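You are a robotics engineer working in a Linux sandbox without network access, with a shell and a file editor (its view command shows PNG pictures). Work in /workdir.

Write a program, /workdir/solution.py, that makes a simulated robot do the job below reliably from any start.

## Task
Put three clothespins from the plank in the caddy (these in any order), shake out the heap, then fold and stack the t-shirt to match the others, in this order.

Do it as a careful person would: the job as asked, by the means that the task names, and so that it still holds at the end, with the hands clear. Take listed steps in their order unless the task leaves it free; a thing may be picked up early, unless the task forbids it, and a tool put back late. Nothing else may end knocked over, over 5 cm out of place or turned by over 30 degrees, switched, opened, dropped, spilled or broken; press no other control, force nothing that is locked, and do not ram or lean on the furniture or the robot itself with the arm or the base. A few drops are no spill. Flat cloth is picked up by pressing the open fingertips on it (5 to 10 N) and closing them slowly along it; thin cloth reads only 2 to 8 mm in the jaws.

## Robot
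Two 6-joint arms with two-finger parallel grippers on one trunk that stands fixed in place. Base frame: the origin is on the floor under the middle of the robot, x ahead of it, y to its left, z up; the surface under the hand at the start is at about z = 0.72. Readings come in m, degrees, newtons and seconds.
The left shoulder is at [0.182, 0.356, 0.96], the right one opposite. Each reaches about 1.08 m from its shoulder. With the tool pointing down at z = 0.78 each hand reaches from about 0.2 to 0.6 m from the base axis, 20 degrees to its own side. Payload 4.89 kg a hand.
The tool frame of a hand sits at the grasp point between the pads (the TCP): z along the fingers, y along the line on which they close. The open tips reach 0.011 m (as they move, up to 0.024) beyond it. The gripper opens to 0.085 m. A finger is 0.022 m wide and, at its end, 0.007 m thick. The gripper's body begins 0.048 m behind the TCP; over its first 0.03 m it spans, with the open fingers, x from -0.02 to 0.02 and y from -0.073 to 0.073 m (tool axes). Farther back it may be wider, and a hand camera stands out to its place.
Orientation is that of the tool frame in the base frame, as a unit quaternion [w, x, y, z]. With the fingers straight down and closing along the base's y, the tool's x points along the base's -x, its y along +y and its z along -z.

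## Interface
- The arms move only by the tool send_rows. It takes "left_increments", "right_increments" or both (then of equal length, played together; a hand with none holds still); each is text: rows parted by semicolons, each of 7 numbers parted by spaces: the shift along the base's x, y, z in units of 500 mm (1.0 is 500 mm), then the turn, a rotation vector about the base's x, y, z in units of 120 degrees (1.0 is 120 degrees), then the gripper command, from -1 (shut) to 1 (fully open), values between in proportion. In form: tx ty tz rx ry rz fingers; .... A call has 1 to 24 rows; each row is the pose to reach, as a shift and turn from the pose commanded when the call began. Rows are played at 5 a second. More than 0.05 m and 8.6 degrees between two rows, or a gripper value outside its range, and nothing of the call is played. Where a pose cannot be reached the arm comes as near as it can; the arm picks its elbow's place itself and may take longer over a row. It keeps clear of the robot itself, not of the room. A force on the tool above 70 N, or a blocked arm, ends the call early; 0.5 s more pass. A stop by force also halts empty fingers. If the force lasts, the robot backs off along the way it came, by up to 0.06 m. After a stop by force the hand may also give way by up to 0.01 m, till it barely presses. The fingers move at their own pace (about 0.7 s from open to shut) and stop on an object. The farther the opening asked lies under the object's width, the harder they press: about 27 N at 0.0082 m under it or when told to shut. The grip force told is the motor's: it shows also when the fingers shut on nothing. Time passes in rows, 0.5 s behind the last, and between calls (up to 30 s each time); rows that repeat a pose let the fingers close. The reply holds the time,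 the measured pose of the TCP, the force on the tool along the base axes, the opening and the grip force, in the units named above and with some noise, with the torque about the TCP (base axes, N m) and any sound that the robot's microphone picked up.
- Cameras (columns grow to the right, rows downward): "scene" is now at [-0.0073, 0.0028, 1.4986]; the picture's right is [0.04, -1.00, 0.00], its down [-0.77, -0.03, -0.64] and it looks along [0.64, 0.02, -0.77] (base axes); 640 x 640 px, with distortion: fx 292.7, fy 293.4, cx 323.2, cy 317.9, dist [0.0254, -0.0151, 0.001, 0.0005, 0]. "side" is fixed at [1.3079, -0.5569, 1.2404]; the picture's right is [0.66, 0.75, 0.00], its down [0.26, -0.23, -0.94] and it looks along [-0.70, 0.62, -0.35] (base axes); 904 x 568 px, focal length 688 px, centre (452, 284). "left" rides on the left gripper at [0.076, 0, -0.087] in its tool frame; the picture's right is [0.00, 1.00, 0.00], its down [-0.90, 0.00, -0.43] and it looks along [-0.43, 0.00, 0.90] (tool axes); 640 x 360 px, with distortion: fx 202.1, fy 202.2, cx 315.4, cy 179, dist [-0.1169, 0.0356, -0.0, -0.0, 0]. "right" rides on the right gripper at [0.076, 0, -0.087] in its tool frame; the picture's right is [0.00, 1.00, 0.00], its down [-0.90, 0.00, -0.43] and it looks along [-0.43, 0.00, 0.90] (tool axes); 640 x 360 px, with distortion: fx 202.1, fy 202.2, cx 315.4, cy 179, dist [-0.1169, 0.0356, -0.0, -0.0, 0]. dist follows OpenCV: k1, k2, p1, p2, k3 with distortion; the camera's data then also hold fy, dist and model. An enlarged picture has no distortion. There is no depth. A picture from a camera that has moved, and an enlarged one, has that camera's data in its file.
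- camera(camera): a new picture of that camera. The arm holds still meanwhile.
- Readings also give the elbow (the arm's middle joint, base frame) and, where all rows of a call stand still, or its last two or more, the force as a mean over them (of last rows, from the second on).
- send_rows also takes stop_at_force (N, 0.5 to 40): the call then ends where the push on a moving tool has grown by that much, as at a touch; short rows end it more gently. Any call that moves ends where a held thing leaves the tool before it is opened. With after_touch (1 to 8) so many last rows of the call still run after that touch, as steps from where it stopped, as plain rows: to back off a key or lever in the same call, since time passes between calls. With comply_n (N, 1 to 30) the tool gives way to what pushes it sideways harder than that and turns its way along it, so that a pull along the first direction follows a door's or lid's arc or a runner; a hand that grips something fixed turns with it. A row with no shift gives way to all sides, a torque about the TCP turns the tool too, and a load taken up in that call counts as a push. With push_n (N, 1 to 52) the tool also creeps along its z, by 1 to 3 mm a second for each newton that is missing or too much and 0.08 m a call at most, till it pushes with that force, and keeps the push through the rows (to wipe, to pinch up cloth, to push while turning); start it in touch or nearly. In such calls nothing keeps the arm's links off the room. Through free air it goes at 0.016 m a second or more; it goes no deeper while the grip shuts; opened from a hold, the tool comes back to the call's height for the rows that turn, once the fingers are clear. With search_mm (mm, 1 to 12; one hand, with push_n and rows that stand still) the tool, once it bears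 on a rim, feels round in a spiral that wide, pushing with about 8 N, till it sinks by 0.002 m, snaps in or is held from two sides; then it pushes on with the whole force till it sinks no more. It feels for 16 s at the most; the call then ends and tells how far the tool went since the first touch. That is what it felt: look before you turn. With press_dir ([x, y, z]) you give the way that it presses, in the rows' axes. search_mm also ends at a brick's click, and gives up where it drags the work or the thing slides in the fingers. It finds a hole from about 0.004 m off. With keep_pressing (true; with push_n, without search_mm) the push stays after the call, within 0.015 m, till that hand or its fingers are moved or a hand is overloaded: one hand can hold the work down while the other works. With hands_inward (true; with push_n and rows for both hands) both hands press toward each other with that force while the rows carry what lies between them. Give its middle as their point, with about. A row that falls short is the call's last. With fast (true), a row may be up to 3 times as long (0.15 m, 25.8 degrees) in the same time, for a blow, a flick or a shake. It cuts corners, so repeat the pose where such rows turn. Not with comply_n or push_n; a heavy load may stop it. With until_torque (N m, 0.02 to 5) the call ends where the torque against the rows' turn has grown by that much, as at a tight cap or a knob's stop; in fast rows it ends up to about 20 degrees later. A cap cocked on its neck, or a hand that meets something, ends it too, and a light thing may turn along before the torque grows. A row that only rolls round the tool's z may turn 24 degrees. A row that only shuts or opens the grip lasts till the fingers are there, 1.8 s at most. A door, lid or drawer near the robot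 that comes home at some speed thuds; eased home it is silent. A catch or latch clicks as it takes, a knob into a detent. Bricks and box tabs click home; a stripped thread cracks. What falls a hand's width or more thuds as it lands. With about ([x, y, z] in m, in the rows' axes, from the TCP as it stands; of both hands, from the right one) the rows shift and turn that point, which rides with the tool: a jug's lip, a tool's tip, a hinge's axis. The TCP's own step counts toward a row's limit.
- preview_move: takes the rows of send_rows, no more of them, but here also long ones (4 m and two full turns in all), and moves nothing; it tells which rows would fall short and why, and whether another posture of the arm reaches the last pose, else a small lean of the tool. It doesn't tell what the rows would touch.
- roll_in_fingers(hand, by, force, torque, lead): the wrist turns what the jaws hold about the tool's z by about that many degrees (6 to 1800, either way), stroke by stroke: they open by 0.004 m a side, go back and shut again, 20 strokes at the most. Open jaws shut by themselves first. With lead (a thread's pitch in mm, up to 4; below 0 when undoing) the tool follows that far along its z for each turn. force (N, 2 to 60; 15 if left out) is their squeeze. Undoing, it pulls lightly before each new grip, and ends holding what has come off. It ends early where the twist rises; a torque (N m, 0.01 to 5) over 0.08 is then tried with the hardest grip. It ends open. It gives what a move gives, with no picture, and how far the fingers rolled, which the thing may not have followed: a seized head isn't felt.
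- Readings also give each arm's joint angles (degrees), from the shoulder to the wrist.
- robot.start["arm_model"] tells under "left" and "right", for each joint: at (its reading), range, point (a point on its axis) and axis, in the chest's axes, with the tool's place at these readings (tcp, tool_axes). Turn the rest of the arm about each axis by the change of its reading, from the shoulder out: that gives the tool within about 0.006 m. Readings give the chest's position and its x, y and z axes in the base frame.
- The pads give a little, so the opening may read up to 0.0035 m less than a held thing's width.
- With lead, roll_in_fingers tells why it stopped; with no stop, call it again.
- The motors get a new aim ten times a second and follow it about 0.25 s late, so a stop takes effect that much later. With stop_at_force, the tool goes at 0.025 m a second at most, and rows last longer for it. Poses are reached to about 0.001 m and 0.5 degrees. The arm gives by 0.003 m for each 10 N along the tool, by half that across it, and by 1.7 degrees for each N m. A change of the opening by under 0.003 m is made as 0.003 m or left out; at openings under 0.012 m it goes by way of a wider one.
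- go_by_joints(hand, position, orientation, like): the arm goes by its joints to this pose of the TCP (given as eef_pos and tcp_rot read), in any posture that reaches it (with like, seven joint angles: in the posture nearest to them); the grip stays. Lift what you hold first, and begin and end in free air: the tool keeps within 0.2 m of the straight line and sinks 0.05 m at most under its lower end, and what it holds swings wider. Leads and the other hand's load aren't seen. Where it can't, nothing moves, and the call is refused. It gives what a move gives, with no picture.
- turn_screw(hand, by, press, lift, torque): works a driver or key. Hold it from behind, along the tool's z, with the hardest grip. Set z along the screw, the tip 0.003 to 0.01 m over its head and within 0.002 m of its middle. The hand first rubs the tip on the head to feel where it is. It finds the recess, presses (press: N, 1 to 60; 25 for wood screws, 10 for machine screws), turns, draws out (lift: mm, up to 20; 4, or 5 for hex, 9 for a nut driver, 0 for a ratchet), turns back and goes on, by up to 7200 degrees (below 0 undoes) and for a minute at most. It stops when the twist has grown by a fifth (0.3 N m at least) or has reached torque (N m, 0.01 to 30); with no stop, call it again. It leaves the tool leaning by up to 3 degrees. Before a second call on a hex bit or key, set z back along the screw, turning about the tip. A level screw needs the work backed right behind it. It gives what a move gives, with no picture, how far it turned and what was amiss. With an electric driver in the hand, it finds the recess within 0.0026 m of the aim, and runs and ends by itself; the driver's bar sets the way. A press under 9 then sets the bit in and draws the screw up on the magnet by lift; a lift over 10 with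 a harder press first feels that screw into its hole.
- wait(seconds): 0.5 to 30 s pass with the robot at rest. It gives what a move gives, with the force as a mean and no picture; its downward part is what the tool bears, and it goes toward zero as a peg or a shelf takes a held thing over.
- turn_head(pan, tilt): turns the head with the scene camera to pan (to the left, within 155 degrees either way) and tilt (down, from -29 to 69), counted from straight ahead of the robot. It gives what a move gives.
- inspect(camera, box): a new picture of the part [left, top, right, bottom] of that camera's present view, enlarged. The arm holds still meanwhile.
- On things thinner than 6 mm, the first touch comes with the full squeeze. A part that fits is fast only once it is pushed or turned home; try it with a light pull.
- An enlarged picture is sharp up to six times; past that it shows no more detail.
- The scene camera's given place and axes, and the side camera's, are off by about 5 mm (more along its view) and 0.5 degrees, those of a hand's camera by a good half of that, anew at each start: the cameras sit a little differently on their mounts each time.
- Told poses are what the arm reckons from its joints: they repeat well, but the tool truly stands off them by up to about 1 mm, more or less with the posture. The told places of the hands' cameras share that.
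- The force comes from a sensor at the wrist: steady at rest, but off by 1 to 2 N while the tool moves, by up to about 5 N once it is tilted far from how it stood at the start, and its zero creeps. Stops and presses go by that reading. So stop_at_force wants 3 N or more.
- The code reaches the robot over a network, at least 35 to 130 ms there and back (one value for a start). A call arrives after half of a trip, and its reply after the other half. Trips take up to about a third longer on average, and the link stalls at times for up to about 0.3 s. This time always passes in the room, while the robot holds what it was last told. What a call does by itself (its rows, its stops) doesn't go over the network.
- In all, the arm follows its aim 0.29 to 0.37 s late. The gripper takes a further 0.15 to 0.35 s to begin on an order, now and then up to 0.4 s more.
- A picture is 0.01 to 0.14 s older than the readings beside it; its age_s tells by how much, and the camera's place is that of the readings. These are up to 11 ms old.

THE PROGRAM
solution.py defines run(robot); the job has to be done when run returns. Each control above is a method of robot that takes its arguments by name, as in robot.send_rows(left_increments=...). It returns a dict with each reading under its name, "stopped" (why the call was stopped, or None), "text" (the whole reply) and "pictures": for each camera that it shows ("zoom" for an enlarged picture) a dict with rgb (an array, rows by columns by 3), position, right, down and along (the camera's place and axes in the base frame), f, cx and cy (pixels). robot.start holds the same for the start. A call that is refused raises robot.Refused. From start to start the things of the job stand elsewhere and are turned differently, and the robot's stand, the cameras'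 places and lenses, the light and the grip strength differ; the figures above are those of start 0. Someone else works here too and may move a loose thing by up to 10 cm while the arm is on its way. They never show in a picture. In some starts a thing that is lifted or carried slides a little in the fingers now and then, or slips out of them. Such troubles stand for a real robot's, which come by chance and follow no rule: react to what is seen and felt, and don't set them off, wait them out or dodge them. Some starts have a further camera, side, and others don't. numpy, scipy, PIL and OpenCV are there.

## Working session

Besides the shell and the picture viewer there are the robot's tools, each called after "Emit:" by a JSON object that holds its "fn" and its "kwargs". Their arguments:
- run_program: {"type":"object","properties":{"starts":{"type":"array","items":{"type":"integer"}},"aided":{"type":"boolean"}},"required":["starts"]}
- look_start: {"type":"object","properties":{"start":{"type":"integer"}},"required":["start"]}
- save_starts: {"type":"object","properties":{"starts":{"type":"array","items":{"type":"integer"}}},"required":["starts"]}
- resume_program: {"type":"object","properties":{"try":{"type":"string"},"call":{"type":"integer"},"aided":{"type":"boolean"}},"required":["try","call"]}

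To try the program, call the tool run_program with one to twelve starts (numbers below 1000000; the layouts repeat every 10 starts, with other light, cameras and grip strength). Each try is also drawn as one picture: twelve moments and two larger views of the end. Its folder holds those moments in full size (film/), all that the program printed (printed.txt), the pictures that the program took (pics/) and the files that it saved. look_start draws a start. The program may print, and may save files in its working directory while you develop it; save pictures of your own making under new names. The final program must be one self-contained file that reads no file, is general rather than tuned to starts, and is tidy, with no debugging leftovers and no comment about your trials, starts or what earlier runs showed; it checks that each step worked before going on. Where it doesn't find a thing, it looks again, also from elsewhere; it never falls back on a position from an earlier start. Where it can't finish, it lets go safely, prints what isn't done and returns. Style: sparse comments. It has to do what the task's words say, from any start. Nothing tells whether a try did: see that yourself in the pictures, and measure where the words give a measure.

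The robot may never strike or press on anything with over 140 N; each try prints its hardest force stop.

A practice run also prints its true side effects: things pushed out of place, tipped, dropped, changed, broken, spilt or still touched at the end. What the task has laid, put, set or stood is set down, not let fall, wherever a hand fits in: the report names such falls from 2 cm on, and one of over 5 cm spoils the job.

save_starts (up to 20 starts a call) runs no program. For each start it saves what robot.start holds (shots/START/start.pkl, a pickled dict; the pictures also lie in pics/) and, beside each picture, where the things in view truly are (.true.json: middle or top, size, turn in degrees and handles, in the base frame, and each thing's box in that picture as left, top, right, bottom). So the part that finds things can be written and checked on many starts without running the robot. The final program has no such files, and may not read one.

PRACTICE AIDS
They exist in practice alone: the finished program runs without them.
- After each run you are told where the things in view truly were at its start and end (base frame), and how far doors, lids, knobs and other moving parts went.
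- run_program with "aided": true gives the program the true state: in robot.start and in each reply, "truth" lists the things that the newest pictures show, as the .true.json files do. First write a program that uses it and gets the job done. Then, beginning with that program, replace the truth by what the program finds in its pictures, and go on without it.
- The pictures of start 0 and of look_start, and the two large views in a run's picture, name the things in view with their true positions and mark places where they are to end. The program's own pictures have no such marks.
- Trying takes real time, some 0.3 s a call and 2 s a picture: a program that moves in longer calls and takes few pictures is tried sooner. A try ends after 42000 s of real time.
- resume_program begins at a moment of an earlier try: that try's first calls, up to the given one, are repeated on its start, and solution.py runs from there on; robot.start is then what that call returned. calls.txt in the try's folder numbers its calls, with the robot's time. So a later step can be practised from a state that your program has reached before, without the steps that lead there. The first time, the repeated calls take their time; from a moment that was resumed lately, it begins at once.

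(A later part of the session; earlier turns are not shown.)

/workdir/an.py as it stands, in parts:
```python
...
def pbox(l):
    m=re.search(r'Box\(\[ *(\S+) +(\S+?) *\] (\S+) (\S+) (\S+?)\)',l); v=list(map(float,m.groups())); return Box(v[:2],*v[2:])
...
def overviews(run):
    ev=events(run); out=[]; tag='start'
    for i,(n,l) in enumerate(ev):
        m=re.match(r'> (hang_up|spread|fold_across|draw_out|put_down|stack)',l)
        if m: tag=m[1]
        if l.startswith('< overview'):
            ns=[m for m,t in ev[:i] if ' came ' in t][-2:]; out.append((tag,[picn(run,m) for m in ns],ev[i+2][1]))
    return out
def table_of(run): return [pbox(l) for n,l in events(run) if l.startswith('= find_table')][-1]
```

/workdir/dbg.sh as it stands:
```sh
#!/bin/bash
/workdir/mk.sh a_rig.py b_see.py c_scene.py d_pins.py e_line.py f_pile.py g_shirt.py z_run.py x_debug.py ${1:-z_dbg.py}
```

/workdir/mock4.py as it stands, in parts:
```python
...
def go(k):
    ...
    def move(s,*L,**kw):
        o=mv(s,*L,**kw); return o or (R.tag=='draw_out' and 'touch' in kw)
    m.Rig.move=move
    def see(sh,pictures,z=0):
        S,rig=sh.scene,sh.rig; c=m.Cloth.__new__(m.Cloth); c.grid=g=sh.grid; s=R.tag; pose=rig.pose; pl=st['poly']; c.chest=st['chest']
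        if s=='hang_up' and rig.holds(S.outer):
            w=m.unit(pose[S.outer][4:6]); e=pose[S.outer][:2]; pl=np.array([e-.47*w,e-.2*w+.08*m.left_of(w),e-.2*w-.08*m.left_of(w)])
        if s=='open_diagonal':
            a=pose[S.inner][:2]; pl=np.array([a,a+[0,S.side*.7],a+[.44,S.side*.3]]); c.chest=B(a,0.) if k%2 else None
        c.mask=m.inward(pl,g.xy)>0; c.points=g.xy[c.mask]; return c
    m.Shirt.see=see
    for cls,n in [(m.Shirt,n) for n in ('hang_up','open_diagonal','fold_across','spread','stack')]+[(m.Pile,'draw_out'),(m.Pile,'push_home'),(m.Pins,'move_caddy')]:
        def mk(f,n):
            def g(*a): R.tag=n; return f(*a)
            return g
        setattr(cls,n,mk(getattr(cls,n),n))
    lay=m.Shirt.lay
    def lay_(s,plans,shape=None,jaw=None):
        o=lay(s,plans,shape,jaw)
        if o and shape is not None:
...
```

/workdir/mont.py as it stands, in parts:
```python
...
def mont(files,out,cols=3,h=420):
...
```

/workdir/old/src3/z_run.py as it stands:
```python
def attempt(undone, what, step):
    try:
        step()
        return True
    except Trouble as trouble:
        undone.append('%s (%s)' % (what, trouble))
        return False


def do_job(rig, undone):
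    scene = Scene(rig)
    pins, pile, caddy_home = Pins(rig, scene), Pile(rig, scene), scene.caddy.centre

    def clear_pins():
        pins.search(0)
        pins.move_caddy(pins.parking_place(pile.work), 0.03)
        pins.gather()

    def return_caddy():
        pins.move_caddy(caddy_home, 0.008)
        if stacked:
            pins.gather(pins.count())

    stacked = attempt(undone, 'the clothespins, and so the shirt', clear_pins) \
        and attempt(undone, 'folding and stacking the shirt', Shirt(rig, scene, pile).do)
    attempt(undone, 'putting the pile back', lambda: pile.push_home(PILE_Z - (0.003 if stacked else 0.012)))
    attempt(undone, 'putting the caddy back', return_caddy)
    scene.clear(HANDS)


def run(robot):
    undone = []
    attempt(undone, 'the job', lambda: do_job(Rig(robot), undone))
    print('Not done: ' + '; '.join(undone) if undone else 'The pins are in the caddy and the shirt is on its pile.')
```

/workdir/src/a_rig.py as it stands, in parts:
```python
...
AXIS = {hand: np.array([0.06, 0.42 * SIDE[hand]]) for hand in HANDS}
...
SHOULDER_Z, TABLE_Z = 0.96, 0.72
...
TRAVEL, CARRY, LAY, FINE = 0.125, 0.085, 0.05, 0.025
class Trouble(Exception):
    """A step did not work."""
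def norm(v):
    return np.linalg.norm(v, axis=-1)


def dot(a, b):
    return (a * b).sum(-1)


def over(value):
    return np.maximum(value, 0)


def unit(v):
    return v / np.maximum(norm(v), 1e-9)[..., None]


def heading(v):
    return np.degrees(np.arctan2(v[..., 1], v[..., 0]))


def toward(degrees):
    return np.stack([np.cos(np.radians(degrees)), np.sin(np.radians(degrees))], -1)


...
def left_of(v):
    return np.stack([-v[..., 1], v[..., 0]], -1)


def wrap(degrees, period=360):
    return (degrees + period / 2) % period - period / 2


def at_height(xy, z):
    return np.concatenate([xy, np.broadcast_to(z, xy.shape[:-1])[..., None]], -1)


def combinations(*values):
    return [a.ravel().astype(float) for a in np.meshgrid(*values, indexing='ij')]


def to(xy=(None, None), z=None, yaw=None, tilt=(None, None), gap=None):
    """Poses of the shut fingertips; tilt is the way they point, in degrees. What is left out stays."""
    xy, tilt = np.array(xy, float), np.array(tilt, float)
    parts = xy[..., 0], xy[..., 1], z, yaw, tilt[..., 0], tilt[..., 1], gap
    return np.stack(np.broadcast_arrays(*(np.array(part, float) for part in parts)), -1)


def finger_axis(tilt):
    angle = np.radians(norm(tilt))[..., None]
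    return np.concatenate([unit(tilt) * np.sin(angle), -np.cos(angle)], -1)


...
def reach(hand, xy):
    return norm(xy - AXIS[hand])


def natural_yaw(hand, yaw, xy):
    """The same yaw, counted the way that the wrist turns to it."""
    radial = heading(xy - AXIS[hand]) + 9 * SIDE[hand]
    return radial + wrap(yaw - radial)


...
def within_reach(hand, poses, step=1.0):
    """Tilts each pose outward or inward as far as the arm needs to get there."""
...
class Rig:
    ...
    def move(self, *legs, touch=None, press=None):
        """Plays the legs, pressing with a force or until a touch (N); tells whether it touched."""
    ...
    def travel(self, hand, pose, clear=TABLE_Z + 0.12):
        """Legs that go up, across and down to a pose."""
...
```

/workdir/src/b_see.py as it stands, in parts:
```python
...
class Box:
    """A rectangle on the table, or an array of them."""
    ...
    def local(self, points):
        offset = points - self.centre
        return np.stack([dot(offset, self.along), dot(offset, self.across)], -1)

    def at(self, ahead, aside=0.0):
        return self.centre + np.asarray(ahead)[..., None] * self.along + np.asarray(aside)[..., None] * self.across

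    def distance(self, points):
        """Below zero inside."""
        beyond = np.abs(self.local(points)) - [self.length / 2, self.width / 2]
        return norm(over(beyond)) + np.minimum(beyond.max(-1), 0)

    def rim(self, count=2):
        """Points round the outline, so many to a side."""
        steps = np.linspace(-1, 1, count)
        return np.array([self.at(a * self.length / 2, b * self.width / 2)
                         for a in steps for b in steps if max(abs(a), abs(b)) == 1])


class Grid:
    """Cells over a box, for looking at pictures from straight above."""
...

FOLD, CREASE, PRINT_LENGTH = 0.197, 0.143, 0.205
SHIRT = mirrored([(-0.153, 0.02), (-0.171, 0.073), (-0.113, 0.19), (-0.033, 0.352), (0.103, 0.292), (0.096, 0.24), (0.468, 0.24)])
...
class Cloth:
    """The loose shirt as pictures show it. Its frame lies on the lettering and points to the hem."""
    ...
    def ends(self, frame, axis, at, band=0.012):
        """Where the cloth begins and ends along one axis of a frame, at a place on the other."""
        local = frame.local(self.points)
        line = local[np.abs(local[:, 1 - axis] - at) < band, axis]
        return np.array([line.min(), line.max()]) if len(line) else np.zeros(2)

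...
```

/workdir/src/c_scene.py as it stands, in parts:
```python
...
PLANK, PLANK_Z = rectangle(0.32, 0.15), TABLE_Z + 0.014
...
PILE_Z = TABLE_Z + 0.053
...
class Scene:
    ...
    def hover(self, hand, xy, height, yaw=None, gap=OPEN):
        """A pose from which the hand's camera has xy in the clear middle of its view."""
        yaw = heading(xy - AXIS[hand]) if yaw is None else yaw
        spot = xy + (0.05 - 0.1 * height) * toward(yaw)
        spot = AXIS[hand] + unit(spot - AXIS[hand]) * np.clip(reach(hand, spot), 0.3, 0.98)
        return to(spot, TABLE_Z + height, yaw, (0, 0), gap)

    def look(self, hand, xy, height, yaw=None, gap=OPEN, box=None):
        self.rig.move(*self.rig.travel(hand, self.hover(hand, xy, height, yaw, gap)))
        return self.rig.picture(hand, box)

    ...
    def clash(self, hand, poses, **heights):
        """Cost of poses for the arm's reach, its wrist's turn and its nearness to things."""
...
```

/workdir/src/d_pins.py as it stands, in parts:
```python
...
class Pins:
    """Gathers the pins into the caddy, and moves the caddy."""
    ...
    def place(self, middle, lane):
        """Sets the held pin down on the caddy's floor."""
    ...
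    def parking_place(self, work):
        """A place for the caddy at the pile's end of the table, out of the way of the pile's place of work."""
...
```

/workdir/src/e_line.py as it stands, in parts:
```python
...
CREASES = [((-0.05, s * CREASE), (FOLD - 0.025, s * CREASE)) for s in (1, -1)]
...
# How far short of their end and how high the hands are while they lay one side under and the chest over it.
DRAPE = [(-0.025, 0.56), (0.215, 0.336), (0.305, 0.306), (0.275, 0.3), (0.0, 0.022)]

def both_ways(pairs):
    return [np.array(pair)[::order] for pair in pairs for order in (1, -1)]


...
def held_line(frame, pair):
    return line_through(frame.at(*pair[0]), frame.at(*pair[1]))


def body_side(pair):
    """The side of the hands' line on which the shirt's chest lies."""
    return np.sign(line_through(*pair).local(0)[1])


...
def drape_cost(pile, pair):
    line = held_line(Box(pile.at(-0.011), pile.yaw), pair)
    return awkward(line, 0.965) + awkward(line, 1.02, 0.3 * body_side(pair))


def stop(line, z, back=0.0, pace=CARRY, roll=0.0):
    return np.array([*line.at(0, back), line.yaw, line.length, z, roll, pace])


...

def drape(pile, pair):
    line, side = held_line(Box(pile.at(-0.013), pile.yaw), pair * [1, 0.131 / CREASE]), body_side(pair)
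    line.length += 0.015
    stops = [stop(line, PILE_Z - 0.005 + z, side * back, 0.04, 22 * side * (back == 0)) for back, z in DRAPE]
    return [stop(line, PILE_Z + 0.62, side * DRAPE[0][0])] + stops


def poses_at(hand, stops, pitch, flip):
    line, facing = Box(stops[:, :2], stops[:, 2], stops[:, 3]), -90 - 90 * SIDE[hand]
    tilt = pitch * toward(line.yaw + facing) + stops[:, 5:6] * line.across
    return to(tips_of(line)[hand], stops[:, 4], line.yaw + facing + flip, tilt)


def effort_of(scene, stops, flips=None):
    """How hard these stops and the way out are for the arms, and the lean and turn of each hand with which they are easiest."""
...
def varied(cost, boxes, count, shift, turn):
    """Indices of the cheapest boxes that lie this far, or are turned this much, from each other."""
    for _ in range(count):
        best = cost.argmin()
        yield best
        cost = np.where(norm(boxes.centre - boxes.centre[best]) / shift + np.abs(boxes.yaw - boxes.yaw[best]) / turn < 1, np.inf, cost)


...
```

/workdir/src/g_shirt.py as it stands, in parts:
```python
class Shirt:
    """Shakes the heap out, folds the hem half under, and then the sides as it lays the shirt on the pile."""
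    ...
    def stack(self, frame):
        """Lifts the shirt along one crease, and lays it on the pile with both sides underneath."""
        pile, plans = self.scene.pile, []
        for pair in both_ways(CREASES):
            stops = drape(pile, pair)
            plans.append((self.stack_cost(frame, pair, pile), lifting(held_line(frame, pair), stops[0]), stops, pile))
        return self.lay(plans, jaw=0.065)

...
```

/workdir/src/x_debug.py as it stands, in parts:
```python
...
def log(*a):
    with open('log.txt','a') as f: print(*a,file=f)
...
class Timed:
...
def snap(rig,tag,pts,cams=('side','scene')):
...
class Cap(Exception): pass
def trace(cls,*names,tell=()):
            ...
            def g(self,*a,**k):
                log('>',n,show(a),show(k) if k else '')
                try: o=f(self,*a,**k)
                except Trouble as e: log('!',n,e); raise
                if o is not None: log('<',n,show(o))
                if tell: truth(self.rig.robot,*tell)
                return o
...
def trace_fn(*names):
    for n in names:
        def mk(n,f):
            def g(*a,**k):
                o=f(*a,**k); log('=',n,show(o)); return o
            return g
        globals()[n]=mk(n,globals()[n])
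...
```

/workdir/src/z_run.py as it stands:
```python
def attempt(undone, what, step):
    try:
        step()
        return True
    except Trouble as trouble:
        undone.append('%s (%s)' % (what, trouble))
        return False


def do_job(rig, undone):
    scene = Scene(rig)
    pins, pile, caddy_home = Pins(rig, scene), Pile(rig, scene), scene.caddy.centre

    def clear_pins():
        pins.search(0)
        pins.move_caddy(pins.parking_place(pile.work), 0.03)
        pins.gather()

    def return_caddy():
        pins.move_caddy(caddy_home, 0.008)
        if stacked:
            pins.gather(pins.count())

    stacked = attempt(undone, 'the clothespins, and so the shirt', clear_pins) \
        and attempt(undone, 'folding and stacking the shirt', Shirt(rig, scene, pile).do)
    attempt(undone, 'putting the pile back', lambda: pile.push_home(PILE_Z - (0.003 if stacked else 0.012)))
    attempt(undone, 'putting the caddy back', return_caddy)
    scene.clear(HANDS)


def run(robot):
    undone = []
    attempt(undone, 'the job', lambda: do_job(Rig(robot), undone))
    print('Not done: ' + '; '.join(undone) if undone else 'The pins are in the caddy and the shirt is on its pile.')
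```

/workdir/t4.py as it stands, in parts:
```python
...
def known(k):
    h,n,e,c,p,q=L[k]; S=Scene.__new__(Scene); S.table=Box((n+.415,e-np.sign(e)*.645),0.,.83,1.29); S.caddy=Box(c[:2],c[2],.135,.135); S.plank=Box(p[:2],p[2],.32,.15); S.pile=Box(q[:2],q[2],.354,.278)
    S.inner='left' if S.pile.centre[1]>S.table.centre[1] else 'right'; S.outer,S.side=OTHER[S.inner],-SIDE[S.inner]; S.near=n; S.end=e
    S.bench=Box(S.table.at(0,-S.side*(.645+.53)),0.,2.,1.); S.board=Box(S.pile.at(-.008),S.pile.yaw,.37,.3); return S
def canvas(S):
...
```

```bash
cd /workdir && cat > /tmp/b1.py <<'E'
exec(open('/workdir/an.py').read())
for k in (0,1,3,4,5,6,7,8,9,13,16):
    run='016_start%s'%k; T=table_of(run); g=Grid(T,.003,.01)
    for tag,P,l in overviews(run):
        if tag not in('fold_across','draw_out') or not l.startswith('< pose'): continue
        B=pbox(l); s='%2d %s'%(k,tag[:4])
        for ps,z in ((P,.006),(P[:1],.012),(P[1:],.012)):
            try: c=Cloth(g,ps,TABLE_Z+z,norm(g.xy-B.centre)<.42)
            except Trouble: continue
            if not c.chest: s+=' | none'; continue
            f=c.chest; f=Box(f.centre,f.yaw+180*(abs(wrap(f.yaw-B.yaw))>90))
            fo=np.array([c.ends(f,0,a)[1] for a in(-.13,0,.13)]); ne=np.array([c.ends(f,0,a)[0] for a in(-.073,.073)])
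            s+=' | %s %s L%.3f d%s %.1f'%((fo*1000).astype(int),(ne*1000).astype(int),fo.mean()-ne.mean(),(B.local(f.centre)*1000).astype(int),wrap(f.yaw-B.yaw))
        print(s)
E
python /tmp/b1.py
```

```text
 0 fold | [223 222 217] [-168 -170] L0.391 d[0 0] -0.1 | [221 219 215] [-165 -163] L0.383 d[2 2] -0.0 | [220 218 214] [-165 -167] L0.385 d[-2 -4] 0.0
 0 fold | [202 202 198] [-171 -172] L0.373 d[0 0] 0.0 | [196 198 195] [-163 -163] L0.360 d[2 2] -0.1 | [202 197 193] [-167 -170] L0.367 d[-4 -2] 0.4
 1 fold | [202 205 203] [-167 -167] L0.372 d[0 0] 0.0 | [196 193 190] [-168 -170] L0.363 d[-1 -4] 0.3 | [201 203 201] [-158 -155] L0.359 d[3 1] -0.1
 3 fold | [191 197 205] [-164 -168] L0.365 d[0 0] -0.0 | [183 194 196] [-154 -154] L0.346 d[ 2 -1] -0.2 | [190 194 204] [-162 -164] L0.360 d[-3  3] 0.1
 3 draw | [189 197 201] [-165 -168] L0.363 d[0 0] 0.0 | [183 194 196] [-152 -155] L0.345 d[3 0] -0.4 | [187 193 204] [-161 -164] L0.358 d[-3  2] 0.3
 4 fold | [195 205 208] [-172 -173] L0.376 d[0 0] 0.1 | [187 199 204] [-166 -161] L0.361 d[6 4] 0.3 | [192 196 204] [-167 -167] L0.366 d[-4 -3] 0.5
 4 draw | [193 204 208] [-170 -172] L0.374 d[0 0] -0.1 | [188 199 203] [-164 -160] L0.360 d[6 2] -0.1 | [190 196 206] [-166 -168] L0.365 d[-4 -4] 0.3
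 5 fold | [204 199 201] [-172 -172] L0.375 d[0 0] -0.0 | [191 196 197] [-163 -163] L0.359 d[2 5] 0.5 | [201 198 200] [-169 -169] L0.369 d[-3 -4] -0.1
 5 draw | [197 200 200] [-172 -172] L0.372 d[0 0] 0.0 | [193 197 197] [-163 -164] L0.360 d[2 5] 0.0 | [196 198 199] [-169 -170] L0.368 d[-3 -6] -0.4
 6 fold | [195 197 201] [-171 -169] L0.369 d[0 0] 0.0 | [188 189 190] [-160 -158] L0.349 d[2 4] -0.1 | [194 195 198] [-168 -168] L0.365 d[-3 -2] -0.3
 6 draw | [194 197 198] [-170 -168] L0.366 d[0 0] 0.0 | [188 189 189] [-160 -157] L0.348 d[3 3] -0.1 | [193 194 196] [-167 -168] L0.363 d[-2 -3] -0.1
 7 fold | [209 216 226] [-174 -172] L0.391 d[0 0] -0.0 | [200 205 208] [-169 -165] L0.372 d[0 4] 0.1 | [205 211 220] [-171 -173] L0.385 d[ 0 -2] -0.5
 7 fold | [207 206 209] [-172 -171] L0.380 d[0 0] -0.1 | [198 196 189] [-167 -166] L0.362 d[0 4] -0.3 | [201 202 204] [-173 -174] L0.377 d[ 0 -3] -0.2
 7 draw | [205 206 206] [-173 -173] L0.380 d[0 0] 0.0 | [197 197 189] [-168 -166] L0.362 d[1 3] -0.0 | [202 202 202] [-172 -172] L0.375 d[ 0 -2] -0.3
 8 fold | [214 223 226] [-171 -166] L0.391 d[0 0] 0.0 | [212 218 222] [-162 -157] L0.378 d[2 2] 0.0 | [211 220 220] [-168 -169] L0.386 d[-1 -1] -1.4
 8 fold | [197 191 198] [-142 -149] L0.342 d[0 0] 0.0 | [193 189 189] [-141 -147] L0.336 d[2 4] -0.2 | [195 188 196] [-135 -144] L0.334 d[-2 -2] 0.0
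 9 fold | [199 200 199] [-169 -172] L0.371 d[0 0] 0.0 | [195 197 196] [-167 -165] L0.363 d[2 3] 0.1 | [187 192 192] [-166 -170] L0.359 d[-4 -4] 0.3
 9 draw | [199 200 401] [-169 -172] L0.438 d[0 0] 0.1 | [194 198 198] [-168 -164] L0.363 d[2 3] 0.2 | [198 193 406] [-166 -170] L0.435 d[-3 -4] 0.0
13 fold | [201 200 196] [-172 -173] L0.373 d[0 0] -0.0 | [191 193 191] [-160 -158] L0.351 d[5 1] 0.6 | [198 199 196] [-168 -169] L0.368 d[-4 -2] 0.2
13 draw | [199 199 196] [-172 -170] L0.370 d[0 0] 0.0 | [191 193 191] [-158 -156] L0.349 d[5 2] 0.4 | [198 198 197] [-169 -167] L0.366 d[-4 -1] 0.3
16 fold | [197 207 217] [-169 -172] L0.379 d[0 0] 0.0 | [188 199 210] [-162 -162] L0.362 d[ 8 -1] 0.2 | [189 197 202] [-162 -165] L0.361 d[-9  0] 0.6
16 draw | [197 207 217] [-169 -172] L0.378 d[0 0] 0.0 | [188 199 210] [-162 -158] L0.360 d[9 0] 0.4 | [188 196 201] [-163 -164] L0.359 d[-7  0] 0.7
```

```bash
cd /workdir && cat > src/f_pile.py <<'E'
# Strokes in the pile's frame: the point touched, the way, how far that is off square to the edge, and whether it is on top.
EDGES = [(ahead, side * 0.139, -90 * side) for ahead in (-0.12, -0.06, 0, 0.07, 0.14) for side in (1, -1)] \
    + [(ahead, aside, way) for ahead, way in ((-0.16, 0), (0.178, 180)) for aside in (-0.11, -0.05, 0, 0.05, 0.11)]
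PUSHES = np.array([(ahead, aside, way + skew, skew, 0) for ahead, aside, way in EDGES for skew in (-20, 0, 20)], float)
DRAGS = np.stack(combinations((-0.08, 0, 0.1), (-0.07, 0, 0.07), np.arange(0, 360, 30), 0, 1), -1)
STACKED_Z = PILE_Z + 0.008


def stray(box, aim):
    """About how far the pile's corners are from where they should be."""
    return np.hypot(norm(box.centre - aim.centre), 0.25 * np.radians(wrap(box.yaw - aim.yaw)))


def slide(pile, contact, way, step, share):
    """The pile after a point of it is moved by a step; share is how freely it turns."""
    point = pile.at(*contact)
    arm = point - pile.centre
    yaw = pile.yaw + np.degrees(share * step * dot(left_of(arm), way) / (0.03 + dot(arm, arm)))
    return Box(point + step * way - Box(0, yaw).at(*contact), yaw, pile.length, pile.width)


class Pile:
    """Slides the pile to where both hands reach it, and home again."""

    def __init__(self, rig, scene):
        self.rig, self.scene, self.hand = rig, scene, scene.inner
        self.home, self.drawn = scene.pile, False
        self.work = self.work_place()

    def overhang(self, xy):
        """How far xy lies outside of the pile's board, the plank and the gap between them."""
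        board, plank = self.scene.board, self.scene.plank
        gap = Box(0.35 * board.centre + 0.65 * plank.centre, plank.yaw, 0.3, 0.1)
        return np.min([thing.distance(xy) for thing in (board, plank, gap)], 0)

    def effort(self, pile):
        """How hard it is to lay the shirt on the pile there, mainly from its easier side."""
        pairs = sorted(both_ways(CREASES), key=lambda pair: drape_cost(pile, pair))[:2]
        easier, harder = sorted(effort_of(self.scene, drape(pile, pair))[0] for pair in pairs)
        return easier + 0.15 * min(harder, 250)

    def work_place(self):
        """A near place at which both hands reach the pile, and where its board or the plank still bears it."""
        scene, home = self.scene, self.home
        x, y, turn = combinations(np.arange(-0.4, 0.4, 0.02), np.arange(0, 0.5, 0.02), np.arange(-90, 91, 5))
        piles = Box(home.centre + np.stack([x, scene.side * y], -1), home.yaw + turn, home.length, home.width)
        cost = 100 * np.hypot(x, y) + 100 * y + 0.3 * np.abs(turn) + 300 * over(self.overhang(piles.centre) + 0.01)
        cost += 1000 * over(scene.table.distance(piles.rim()).max(0) + 0.005)
        rough = cost + 1000 * np.min([drape_cost(piles, pair) for pair in both_ways(CREASES)], 0)
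        places = [(cost[i], Box(piles.centre[i], piles.yaw[i], home.length, home.width)) for i in varied(rough, piles, 30, 0.065, 16)]
        return min(places, key=lambda place: place[0] + self.effort(place[1]))[1]

    def play(self, start, strokes, step):
        """The piles and the costs after each step of every stroke from every start."""
        scene, (*contact, ways, skew, on_top) = self.scene, strokes.T
        pile = start = Box(start.centre[:, None], start.yaw[:, None], start.length, start.width)
        way = toward(start.yaw + ways)

        def finger_cost(xy):
            span, outward = reach(self.hand, xy), np.maximum(dot(way, unit(xy - AXIS[self.hand])), 2 * on_top - 1)
            return (over(span - 0.99 - 0.06 * np.minimum(outward, 0.2)) + over(0.29 - span) + over(0.1 - scene.bench.distance(xy))
                    + over(0.05 - scene.caddy.distance(xy)) + on_top * over(scene.board.distance(xy) + 0.03))

        cost = finger_cost(start.at(*contact) - 0.05 * (1 - on_top)[:, None] * way)
        for _ in range(9):
            pile = slide(pile, contact, way, step, np.where(on_top, 0.7, 1.25))
            slipping = (1 - on_top) * over(np.abs(skew + start.yaw - pile.yaw) - 35) / 300
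            tipping = np.where(on_top, over(scene.board.distance(pile.centre) + 0.02), 0.2 * over(self.overhang(pile.centre) - 0.01))
            bumping = over(scene.table.distance(pile.centre) + 0.15) + 0.3 * over(0.1 - pile.distance(scene.caddy.centre))
            cost = np.maximum(cost, finger_cost(pile.at(*contact)) + slipping + tipping + bumping)
            yield pile.centre, pile.yaw, 3 * cost + 0.004 + 0.02 * on_top

    def best_stroke(self, aim, strokes):
        """The first stroke and its length in the series that comes nearest the aim; None if none helps."""
        pile = self.scene.pile
        piles, spent, firsts = Box(pile.centre[None], np.array([pile.yaw]), pile.length, pile.width), np.zeros(1), None
        least, best = stray(pile, aim), None
        step = np.clip(least / 7, 0.004, 0.02)
        for _ in range(int(np.clip(least / 0.07, 2, 5))):
            centres, yaws, costs = (np.array(part) for part in zip(*self.play(piles, strokes, step)))
            piles = Box(centres.reshape(-1, 2), yaws.ravel())
            spent = (spent[:, None] + costs).ravel() + 0.08 * stray(piles, aim)
            total = spent + stray(piles, aim)
            order = np.argsort(total)[:30000]
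            cells = np.round(at_height(piles.centre[order], piles.yaw[order] / 230) / (1.5 * step)) @ (1, 1e3, 1e6)
            kept = order[np.sort(np.unique(cells, return_index=True)[1])[:100]]
            count, parent, stroke = np.unravel_index(kept, yaws.shape)
            firsts = np.stack([stroke, count + 1], -1) if firsts is None else firsts[parent]
            piles, spent = Box(piles.centre[kept], piles.yaw[kept], pile.length, pile.width), spent[kept]
            if total[kept[0]] < least:
                least, best = total[kept[0]], (strokes[firsts[0, 0]], step * firsts[0, 1])
        return best

    def drag(self, xy, way, length):
        """Slides the pile by pressing on its top; tells whether it did."""
        rig, hand = self.rig, self.hand
        rig.move(*rig.travel(hand, to(xy, PILE_Z + 0.02, heading(xy - AXIS[hand]), (0, 0), 0)))
        if not rig.move({hand: to(z=PILE_Z - 0.03), 'pace': 0.008}, touch=4):
            return False
        rig.move({hand: to(), 'rows': 4}, {hand: to(xy + length * toward(way)), 'pace': 0.014}, press=9)
        return True

    def push(self, xy, way, length, lean, run_up):
        """Slides the pile by its edge; leaning fingers touch the lowest shirt only. Tells whether it did."""
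        rig, scene, hand = self.rig, self.scene, self.hand
        path = xy + np.append(np.arange(-run_up, length - 0.014, 0.012), length - 0.01)[:, None] * toward(way)
        room = np.minimum(scene.plank.distance(path), scene.board.distance(path))
        height = np.interp(room, (0.03, 0.05), (PLANK_Z, TABLE_Z)) + 0.007
        yaws = natural_yaw(hand, way + np.array([0, 180]), path[0])
        starts, ends = (within_reach(hand, to(path[i], height[i], yaws, lean * toward(way), 0)) for i in (0, -1))
        yaw = yaws[(scene.clash(hand, starts) + scene.clash(hand, ends)).argmin()]
        rig.move(*rig.travel(hand, to(path[0], PILE_Z + 0.025, yaw, lean * toward(way), 0), PILE_Z + 0.09))
        if rig.move({hand: to(z=height[0]), 'pace': 0.01}, touch=4):
            return False
        rig.move(*({hand: to(point, level)} for point, level in zip(path[1:], height[1:])), {hand: to()},
                 {hand: to(path[-1] - 0.025 * toward(way), PLANK_Z + 0.012), 'pace': FINE}, {hand: to(z=PILE_Z + 0.09), 'pace': LAY})
        return True

    def slide_to(self, aim, there, stacked):
        """Stroke by stroke, with a look after each, until there(pile, strokes so far)."""
        scene, run_up = self.scene, 0.05
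        for count in itertools.count():
            pile = scene.see_pile(z=STACKED_Z) if stacked else scene.see_pile()
            best = count < 16 and not there(pile, count) and self.best_stroke(aim, PUSHES if stacked else np.vstack([PUSHES, DRAGS]))
            if not best:
                return pile
            (*contact, way, _, on_top), length = best
            xy, way = pile.at(*contact), pile.yaw + way
            done = self.drag(xy, way, length) if on_top else self.push(xy, way, length, 22 * stacked, run_up)
            run_up = 0.05 if done else run_up + 0.015
            if done:
                scene.pile = slide(pile, contact, toward(way), length, 1)

    def draw_out(self):
        def there(pile, count):
            return stray(pile, self.work) < 0.05 and self.effort(pile) < self.effort(self.work) + 15 + 3 * count

        if self.effort(self.slide_to(self.work, there, False)) > 180:
            raise Trouble('the pile does not come within reach of both hands')
        self.drawn = True

    def push_home(self, stacked):
        self.drawn = False
        if stray(self.slide_to(self.home, lambda pile, count: stray(pile, self.home) < 0.012 + 0.001 * count, stacked), self.home) > 0.04:
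            raise Trouble('the pile is not back in its place')
E
python - <<'E'
import re
p='/workdir/src/c_scene.py'; s=open(p).read()
old=s[s.index("        spot = xy + (0.05"):s.index("    def look(")]
new='''        spot = xy + (0.05 - 0.1 * height) * toward(yaw)
        spans = np.maximum(reach(hand, spot) - np.arange(0, 0.3, 0.01), 0.3)
        poses = within_reach(hand, to(AXIS[hand] + spans[:, None] * unit(spot - AXIS[hand]), TABLE_Z + height, yaw, (0, 0), gap))
        axes = finger_axis(poses[:, 4:6])
        return poses[norm(poses[:, :2] + height * axes[:, :2] / np.maximum(-axes[:, 2:], 0.1) - spot).argmin()]

'''
s=s.replace(old,new); open(p,'w').write(s)
p='/workdir/src/b_see.py'; s=open(p).read()
s=s.replace("FOLD, CREASE, PRINT_LENGTH = 0.197, 0.143, 0.205","FOLD, CREASE, PRINT_LENGTH = 0.188, 0.138, 0.205"); open(p,'w').write(s)
p='/workdir/src/e_line.py'; s=open(p).read()
s=s.replace("DRAPE = [(-0.025, 0.56), (0.215, 0.336), (0.305, 0.306), (0.275, 0.3), (0.0, 0.022)]","DRAPE = [(-0.047, 0.555), (0.193, 0.331), (0.29, 0.293), (0.26, 0.287), (0.0, 0.022)]")
old=s[s.index("def drape(pile"):s.index("def poses_at")]
new='''def drape(pile, pair):
    """The hanging side drifts toward the collar, so it is set down a little nearer to the fold than the held one."""
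    first, last = (held_line(Box(pile.at(ahead), pile.yaw), pair) for ahead in (-0.007, -0.013))
    first.length = last.length = first.length + 0.004
    side = body_side(pair)
    stops = [stop(first if back else last, PILE_Z - 0.005 + z, side * back, 0.04, 22 * side * (back == 0)) for back, z in DRAPE]
    return [stop(first, PILE_Z + 0.62, side * DRAPE[0][0])] + stops


'''
s=s.replace(old,new); open(p,'w').write(s)
E
cat > /tmp/b2.py <<'E'
import sys; sys.path.insert(0,'/workdir')
from t4 import *
ims=[]; rng=np.random.default_rng(int(sys.argv[1]))
for k in map(int,sys.argv[2:] or range(10)):
    S=known(k); t0=time.time(); P=Pile(None,S); W=P.work; N=Pins(None,S)
    S.caddy=Box(N.parking_place(W),S.caddy.yaw,.135,.135)
    print(k,'work',W.centre,W.yaw,'effort %.0f'%P.effort(W),'over %.3f'%P.overhang(W.centre),'%.1fs'%(time.time()-t0))
    true=[S.pile]
    def see_pile(z=0): S.pile=Box(true[0].centre+rng.normal(0,.002,2),true[0].yaw+rng.normal(0,.5),.354,.278); return S.pile
    S.see_pile=see_pile
    def act(top):
        def f(xy,way,length,*a):
            p=true[0]; c=p.local(xy); sh=(.7 if top else 1.25)*rng.uniform(.75,1.3); w=toward(way)
            for i in range(10): p=slide(p,c,w,length/10,sh)
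            true[0]=p=Box(p.centre+rng.normal(0,.05*length,2),p.yaw,p.length,p.width); box(p,(180,180,255))
            cv2.arrowedLine(im,tuple(map(int,px(xy))),tuple(map(int,px(xy+length*w))),(0,160,0) if top else (255,0,0),2)
            log.append('%s%.2f(R%.2f)'%('T' if top else 'e',length,reach(S.inner,xy-.05*w*(1-top)))); return True
        return f
    P.drag,P.push=act(1),act(0)
    for fn,aim in ((P.draw_out,W),(lambda:P.push_home(True),P.home)):
        im,px,box=canvas(S); box(aim,(0,0,255),2); log=[]; t0=time.time()
        try: fn()
        except Trouble as e: log.append(str(e))
        print('   ',' '.join(log),'stray %.3f'%stray(true[0],aim),'%.1fs'%(time.time()-t0)); ims.append(im)
mont(ims,'v/m.jpg',4,300)
E
python /tmp/b2.py 0
```

```text
0 work [0.693 0.352] 54.0 effort 21 over 0.008 3.5s
    T0.18(R0.93) e0.16(R0.79) e0.14(R0.92) e0.04(R0.92) stray 0.024 2.4s
    e0.18(R0.44) e0.18(R0.73) e0.12(R0.74) e0.03(R0.67) stray 0.011 0.7s
1 work [0.698 0.352] 50.0 effort 24 over -0.017 3.2s
    T0.16(R0.74) e0.18(R0.91) stray 0.031 1.4s
    e0.16(R0.42) e0.18(R0.71) e0.02(R0.89) stray 0.018 0.5s
2 work [0.691 0.233] -81.0 effort 13 over -0.032 3.3s
    T0.18(R0.90) e0.18(R0.82) e0.18(R0.56) e0.11(R0.86) e0.03(R0.88) stray 0.013 3.0s
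    e0.12(R0.49) e0.10(R0.93) e0.18(R0.49) e0.04(R0.59) e0.18(R0.96) e0.03(R0.98) stray 0.031 1.2s
3 work [ 0.608 -0.47 ] 103.0 effort 19 over -0.025 3.2s
    T0.16(R0.58) e0.18(R0.49) e0.18(R0.73) stray 0.046 2.3s
    e0.18(R0.66) e0.18(R0.46) e0.12(R0.46) e0.04(R0.74) stray 0.012 0.7s
4 work [0.725 0.323] 51.0 effort 21 over -0.023 3.3s
    T0.18(R0.82) e0.18(R0.86) e0.10(R0.94) e0.14(R0.97) e0.16(R0.89) stray 0.045 2.8s
    e0.16(R0.66) e0.18(R0.50) e0.11(R0.85) stray 0.013 0.6s
5 work [0.69 0.37] 50.0 effort 24 over -0.000 3.3s
    T0.14(R0.91) e0.18(R0.91) e0.18(R0.94) e0.11(R0.88) stray 0.024 2.5s
    e0.16(R0.49) e0.10(R0.56) e0.18(R0.77) e0.03(R0.95) stray 0.017 0.7s
6 work [ 0.634 -0.5  ] 106.0 effort 32 over 0.038 3.3s
    T0.16(R0.62) e0.18(R0.59) e0.16(R0.40) e0.10(R0.70) stray 0.025 2.7s
    e0.18(R0.69) e0.18(R0.54) e0.16(R0.43) e0.05(R0.71) e0.03(R0.55) stray 0.009 0.8s
7 work [0.72 0.32] 52.0 effort 26 over -0.046 3.2s
    T0.12(R0.70) e0.18(R0.92) e0.09(R0.74) stray 0.007 1.2s
    e0.18(R0.49) e0.07(R0.84) e0.05(R0.82) stray 0.012 0.3s
8 work [0.677 0.37 ] 51.0 effort 26 over -0.009 3.2s
    T0.18(R0.93) e0.16(R0.79) e0.12(R0.93) e0.09(R0.80) stray 0.006 2.2s
    e0.18(R0.42) e0.16(R0.69) e0.16(R0.71) e0.04(R0.64) stray 0.014 0.7s
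9 work [0.692 0.341] 53.0 effort 20 over -0.061 3.3s
    T0.16(R0.70) e0.16(R0.91) e0.09(R0.75) stray 0.033 1.7s
    e0.18(R0.44) e0.10(R0.60) e0.16(R0.78) stray 0.004 0.6s
```

View /workdir/v/m.jpg

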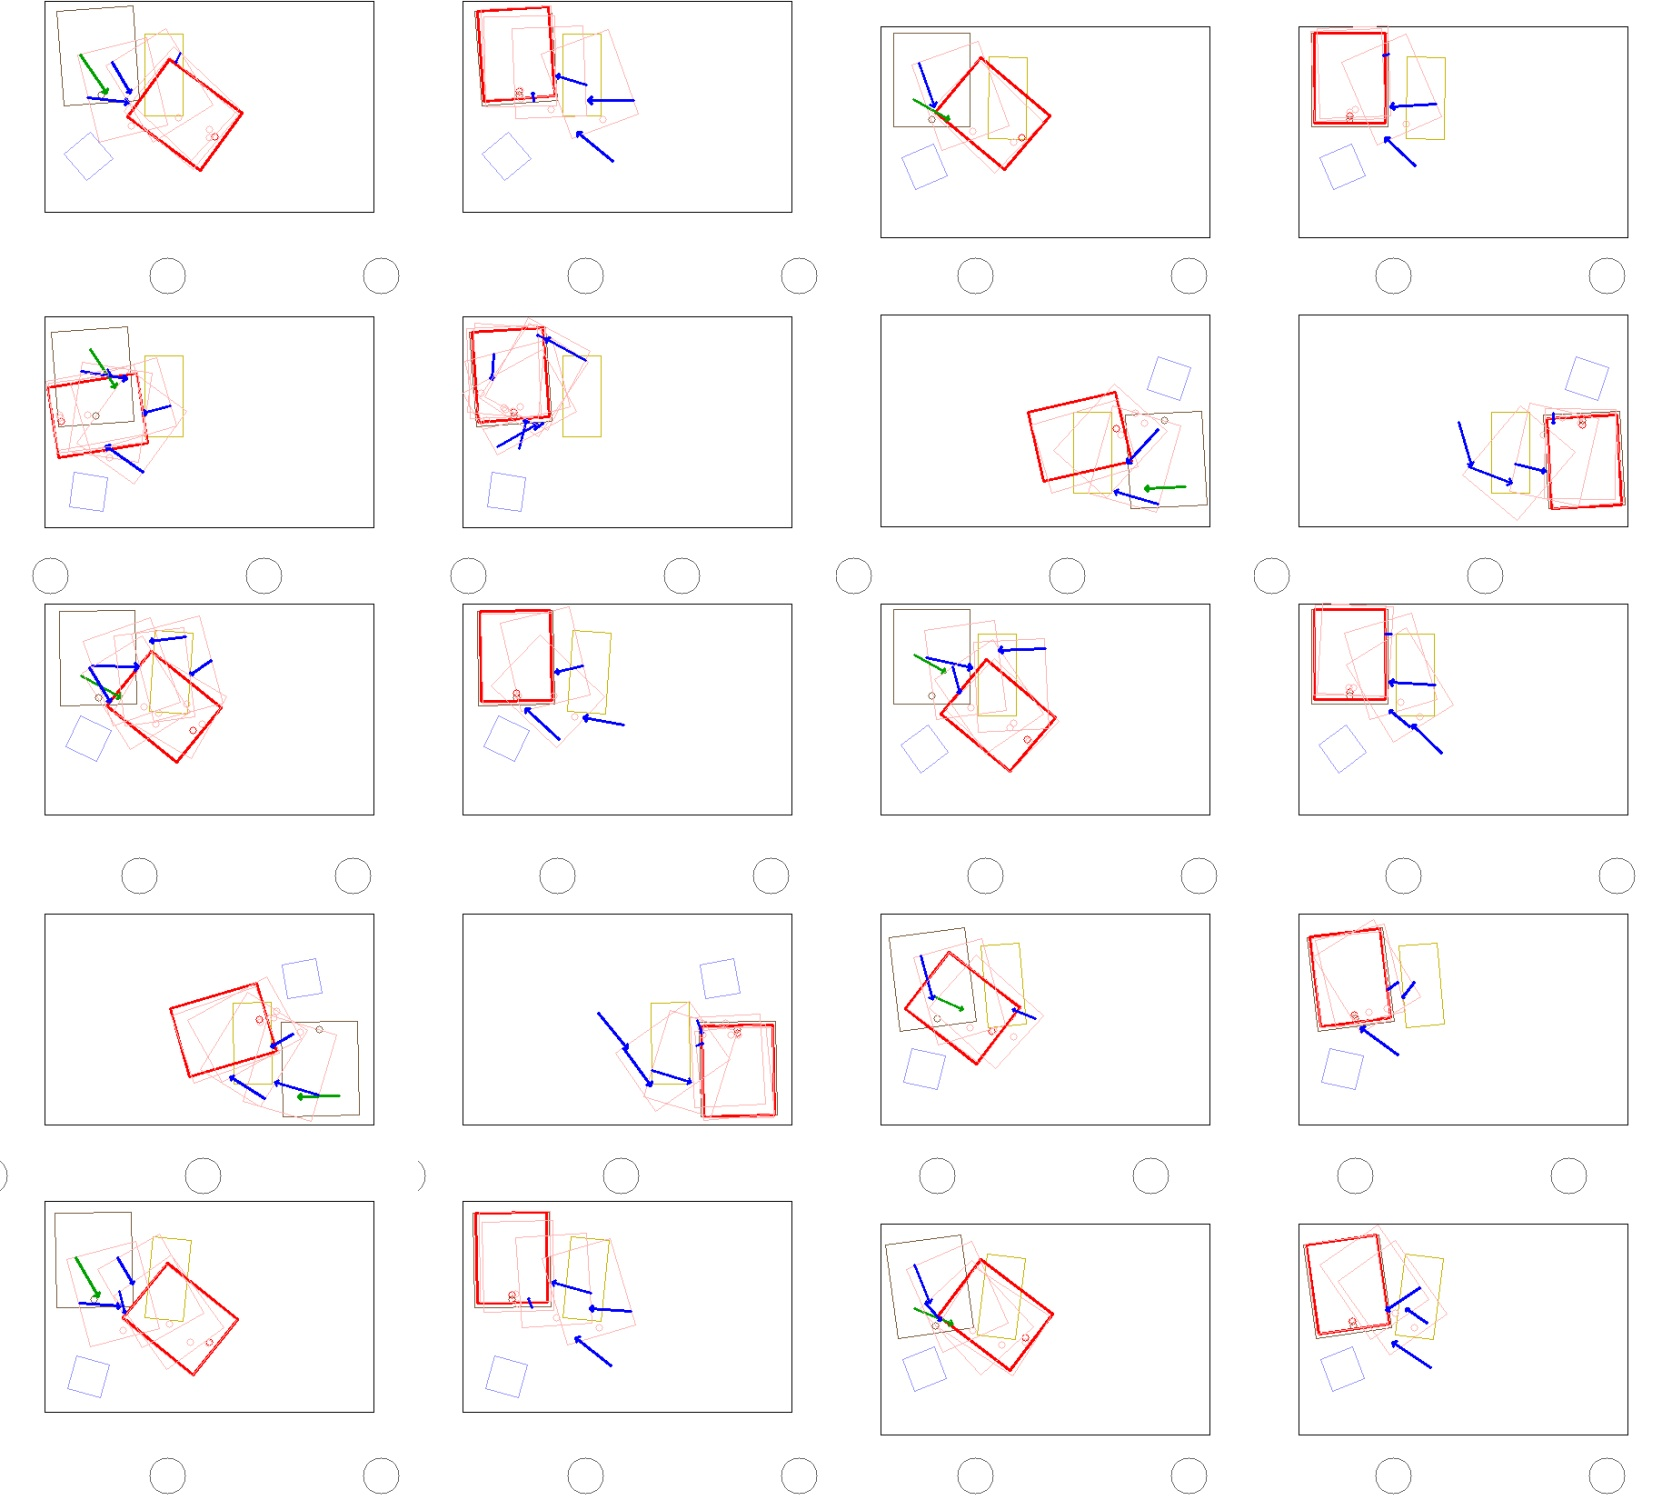

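```bash
cd /workdir && python - <<'E'
p='/workdir/src/f_pile.py'; s=open(p).read()
s=s.replace("""            cost = np.maximum(cost, finger_cost(pile.at(*contact)) + slipping + tipping + bumping)
""","""            beyond = over(reach(self.hand, pile.centre) - max(reach(self.hand, self.home.centre), 0.75)) \\
                + over(scene.bench.distance(self.home.centre) - scene.bench.distance(pile.centre))
            cost = np.maximum(cost, finger_cost(pile.at(*contact)) + slipping + tipping + bumping + 0.3 * beyond)
""")
open(p,'w').write(s)
p='/workdir/src/z_run.py'; s=open(p).read()
s=s.replace("pile.push_home(PILE_Z - (0.003 if stacked else 0.012))","pile.push_home(stacked)")
open(p,'w').write(s)
E
cat > src/z_pile.py <<'E'
_run=run
STACKED_Z=PILE_Z-.012
def run(robot):
    robot=Timed(robot)
    trace_fn('find_table','find_plank','find_pins','fit_pin')
    trace(Scene,'see_pile','see_caddy')
    trace(Pins,'search','count','grip_for','pick','place','move_caddy','parking_place')
    trace(Pile,'work_place','drag','push','draw_out','push_home')
    def shots(s):
        p=s.scene.pile; P=[[*q,z] for q in Box(p.centre,p.yaw,.5,.45).rim() for z in(.72,.82)]; snap(s.rig,'pile',P,('side',))
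    def do(s):
        s.pile.draw_out(); shots(s)
    Shirt.do=do
    try: _run(robot)
    except Exception as e: log(traceback.format_exc()); print(repr(e))
    print('time',robot.t,'calls',robot.n)
E
for i in 1 2 3; do python /tmp/b2.py $i | grep -v work | awk '{printf "%d:%s ", NF-3, $(NF-1)}'; echo; done; ./dbg.sh z_pile.py; python mock4.py 0 3 2>&1 | tail; cat mock.py | head -60
```

```text
5:0.010 4:0.007 3:0.019 5:0.006 5:0.014 6:0.006 4:0.012 5:0.003 4:0.020 4:0.004 4:0.041 5:0.006 4:0.005 4:0.017 3:0.016 3:0.003 4:0.026 4:0.008 3:0.025 3:0.002 
4:0.020 4:0.021 3:0.022 4:0.003 5:0.005 6:0.006 4:0.016 5:0.010 4:0.015 3:0.030 4:0.023 4:0.006 5:0.019 4:0.004 3:0.025 3:0.006 3:0.031 3:0.010 4:0.016 6:0.007 
5:0.027 4:0.007 3:0.024 4:0.002 4:0.030 6:0.007 4:0.025 5:0.007 4:0.015 4:0.019 4:0.024 3:0.019 4:0.015 4:0.007 3:0.007 3:0.028 3:0.029 4:0.015 3:0.035 4:0.006 
0
0
start 0
Not done: folding and stacking the shirt (the pile does not come within reach of both hands)
time 168.89999999999998 calls 103
start 3
Not done: folding and stacking the shirt (the pile does not come within reach of both hands)
time 175.50000000000006 calls 108
import pickle,json,sys,os,numpy as np,cv2,types
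from scipy.spatial.transform import Rotation as Rot
def load():
    m=types.ModuleType('sol'); exec(compile(open('/workdir/solution.py').read(),'/workdir/solution.py','exec'),m.__dict__); return m
def quat(q): return Rot.from_quat([q[1],q[2],q[3],q[0]])
def links(h,p,R):
    s=1 if h=='left' else -1; B=np.array([.06,.42*s,.96]); z=R.apply([0,0,1.]); C=p-.242*z; d=C-B
    phi=np.arctan2(d[1],d[0])+s*np.arcsin(.134/max(np.hypot(*d[:2]),.135)); r=np.array([np.cos(phi),np.sin(phi),0]); n=np.array([-r[1],r[0],0])
    k=np.cross(z,n); W=C-.1*k/np.linalg.norm(k); u=(W-B)@r; w=W[2]-B[2]; D=np.hypot(u,w)
    a=np.arctan2(w,u)+np.arccos(np.clip((.425**2+D*D-.392**2)/(2*.425*D),-1,1)); E=B+.425*(np.cos(a)*r+[0,0,np.sin(a)]); off=-s*n*.134
    segs=[(B-[0,0,.2],B+[0,0,.05],.075),(B+off,E+off,.062),(E+off,E,.06),(E,W-off,.048),(W-off*1.1,W,.042),(W,C,.045),(C-.05*z,p-.09*z,.045),(p-.06*z-R.apply([0,.05,0]),p-.06*z+R.apply([0,.05,0]),.022),(p-.06*z,p+.015*z,.015),(p-.087*z,p-.087*z+R.apply([.076,0,0]),.022)]
    pts=np.array([[*(a+(b-a)*t),rr] for a,b,rr in segs for t in np.linspace(0,1,9)])
    return pts,D*np.sign(u+.05),np.degrees(phi)
class Mock:
    class Refused(Exception): pass
    def __init__(s,n):
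        s.start=pickle.load(open(f'/workdir/shots/{n}/start.pkl','rb')); s.start['truth']=json.load(open(f'/workdir/shots/{n}/pics/000_scene.true.json'))['things']; s.st=dict(s.start); s.st['stopped']=None; s.n=0; s.tag=''
    def send_rows(s,**kw):
        s.n+=1; T={}; n=0; msg={}
        for h in('left','right'):
            p0=np.array(s.st[h+'_eef_pos']);R0=quat(s.st[h+'_tcp_rot']); T[h]=[(p0,R0)]
            if h+'_increments' in kw:
                rows=np.array([[float(v) for v in r.split()] for r in kw[h+'_increments'].split(';')]); n=len(rows); assert n<=24 and np.isfinite(rows).all()
                k=3 if kw.get('fast') else 1
                for r in rows:
                    p=p0+r[:3]*.5;R=Rot.from_rotvec(r[3:6]*120,degrees=True)*R0; pp,RR=T[h][-1]
                    assert np.linalg.norm(p-pp)<=.05*k and np.degrees((R*RR.inv()).magnitude())<=8.6*k,(p,pp,np.degrees((R*RR.inv()).magnitude())); T[h].append((p,R))
                q=R.as_quat(); s.st[h+'_eef_pos']=list(p); s.st[h+'_tcp_rot']=[q[3],*q[:3]]; s.st[h+'_finger_gap']=max((rows[-1,6]+1)*.0425,.004)
        for i in range(1,n+1):
            L={}
            for h in T:
                p,R=T[h][min(i,len(T[h])-1)]; L[h],D,phi=links(h,p,R)
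                if not .135<D<.815 and len(T[h])>1: msg['reach '+h]=(p.round(2),D.round(3))
                low=(L[h][9:,2]-L[h][9:,3]); low=np.delete(low,np.s_[63:72]).min()
                if low<.73: msg['low '+h]=round(low,3)
                z=R.apply([0,0,1.]); nn=np.array([-np.sin(np.radians(phi)),np.cos(np.radians(phi)),0]); k=np.cross(z,nn); k/=np.linalg.norm(k); x=R.apply([1.,0,0])
                j6=np.degrees(np.arctan2(np.cross(k,-x)@z,k@-x))
                if abs(j6)>165: msg['j6 '+h]=round(j6)
                mast=np.hypot(L[h][:,0],L[h][:,1])-L[h][:,3]
                if mast.min()<.08: msg['mast '+h]=round(mast.min(),2)
            a,b=L['left'],L['right']; d=np.linalg.norm(a[:,None,:3]-b[None,:,:3],axis=-1)-a[:,None,3]-b[None,:,3]
            if d.min()<min(.035,msg.get('clear',(9,))[0]): ij=np.unravel_index(d.argmin(),d.shape); msg['clear']=(round(d.min(),3),int(ij[0]//9),int(ij[1]//9),i)
        if msg: print('        call',s.n,s.tag,str(msg).replace('np.float64',''))
        s.st['time_s']+=n*.2+.7
        return dict(s.st)
    def camera(s,camera): return {'pictures':s.start['pictures'],'truth':s.start['truth']}
    def inspect(s,camera,box): return {'pictures':{'zoom':s.start['pictures'][camera]},'truth':s.start['truth']}
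    def __getattr__(s,k): return lambda **kw: dict(s.st)
def fake(m,R):
    S=m.Shirt; st={'stage':None,'n':0}
    for name in('hang_up','open_diagonal','lay_by_side','lay_by_hem','fold_sides','fold_in','fold_up','stack'):
        def mk(name,f):
            def g(self,*a,**k):
                if name=='fold_in': st['folds']=st.get('folds',[])+[float(a[0].local(list(a[1].values())[0][0])[0])]
                else: st['stage']=name; st['n']=0; R.tag=name
                return f(self,*a,**k)
            return g
        if hasattr(S,name): setattr(S,name,mk(name,getattr(S,name)))
    half=[(0,.237),(.43,.237),(.41,.27),(.51,.345),(.62,.235),(.68,.09)]
    def poly(B,h): return np.array([B.at(a,b) for a,b in h]+[B.at(a,-b) for a,b in h[::-1]])
```

```bash
cd /workdir && sed -i "s/R.tag=='draw_out' and 'touch'/R.tag=='drag' and 'touch'/; s/(m.Pile,'draw_out'),(m.Pile,'push_home')/(m.Pile,'drag'),(m.Pile,'push')/" mock4.py && python mock4.py 0 2 3 6 2>&1 | tail -30
```

```text
0
0
0
0
start 0
The pins are in the caddy and the shirt is on its pile.
time 150.8 calls 79
start 2
Not done: putting the pile back (the pile is not back in its place)
time 156.10000000000005 calls 83
start 3
The pins are in the caddy and the shirt is on its pile.
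time 179.20000000000005 calls 94
start 6
The pins are in the caddy and the shirt is on its pile.
time 131.20000000000002 calls 71
```

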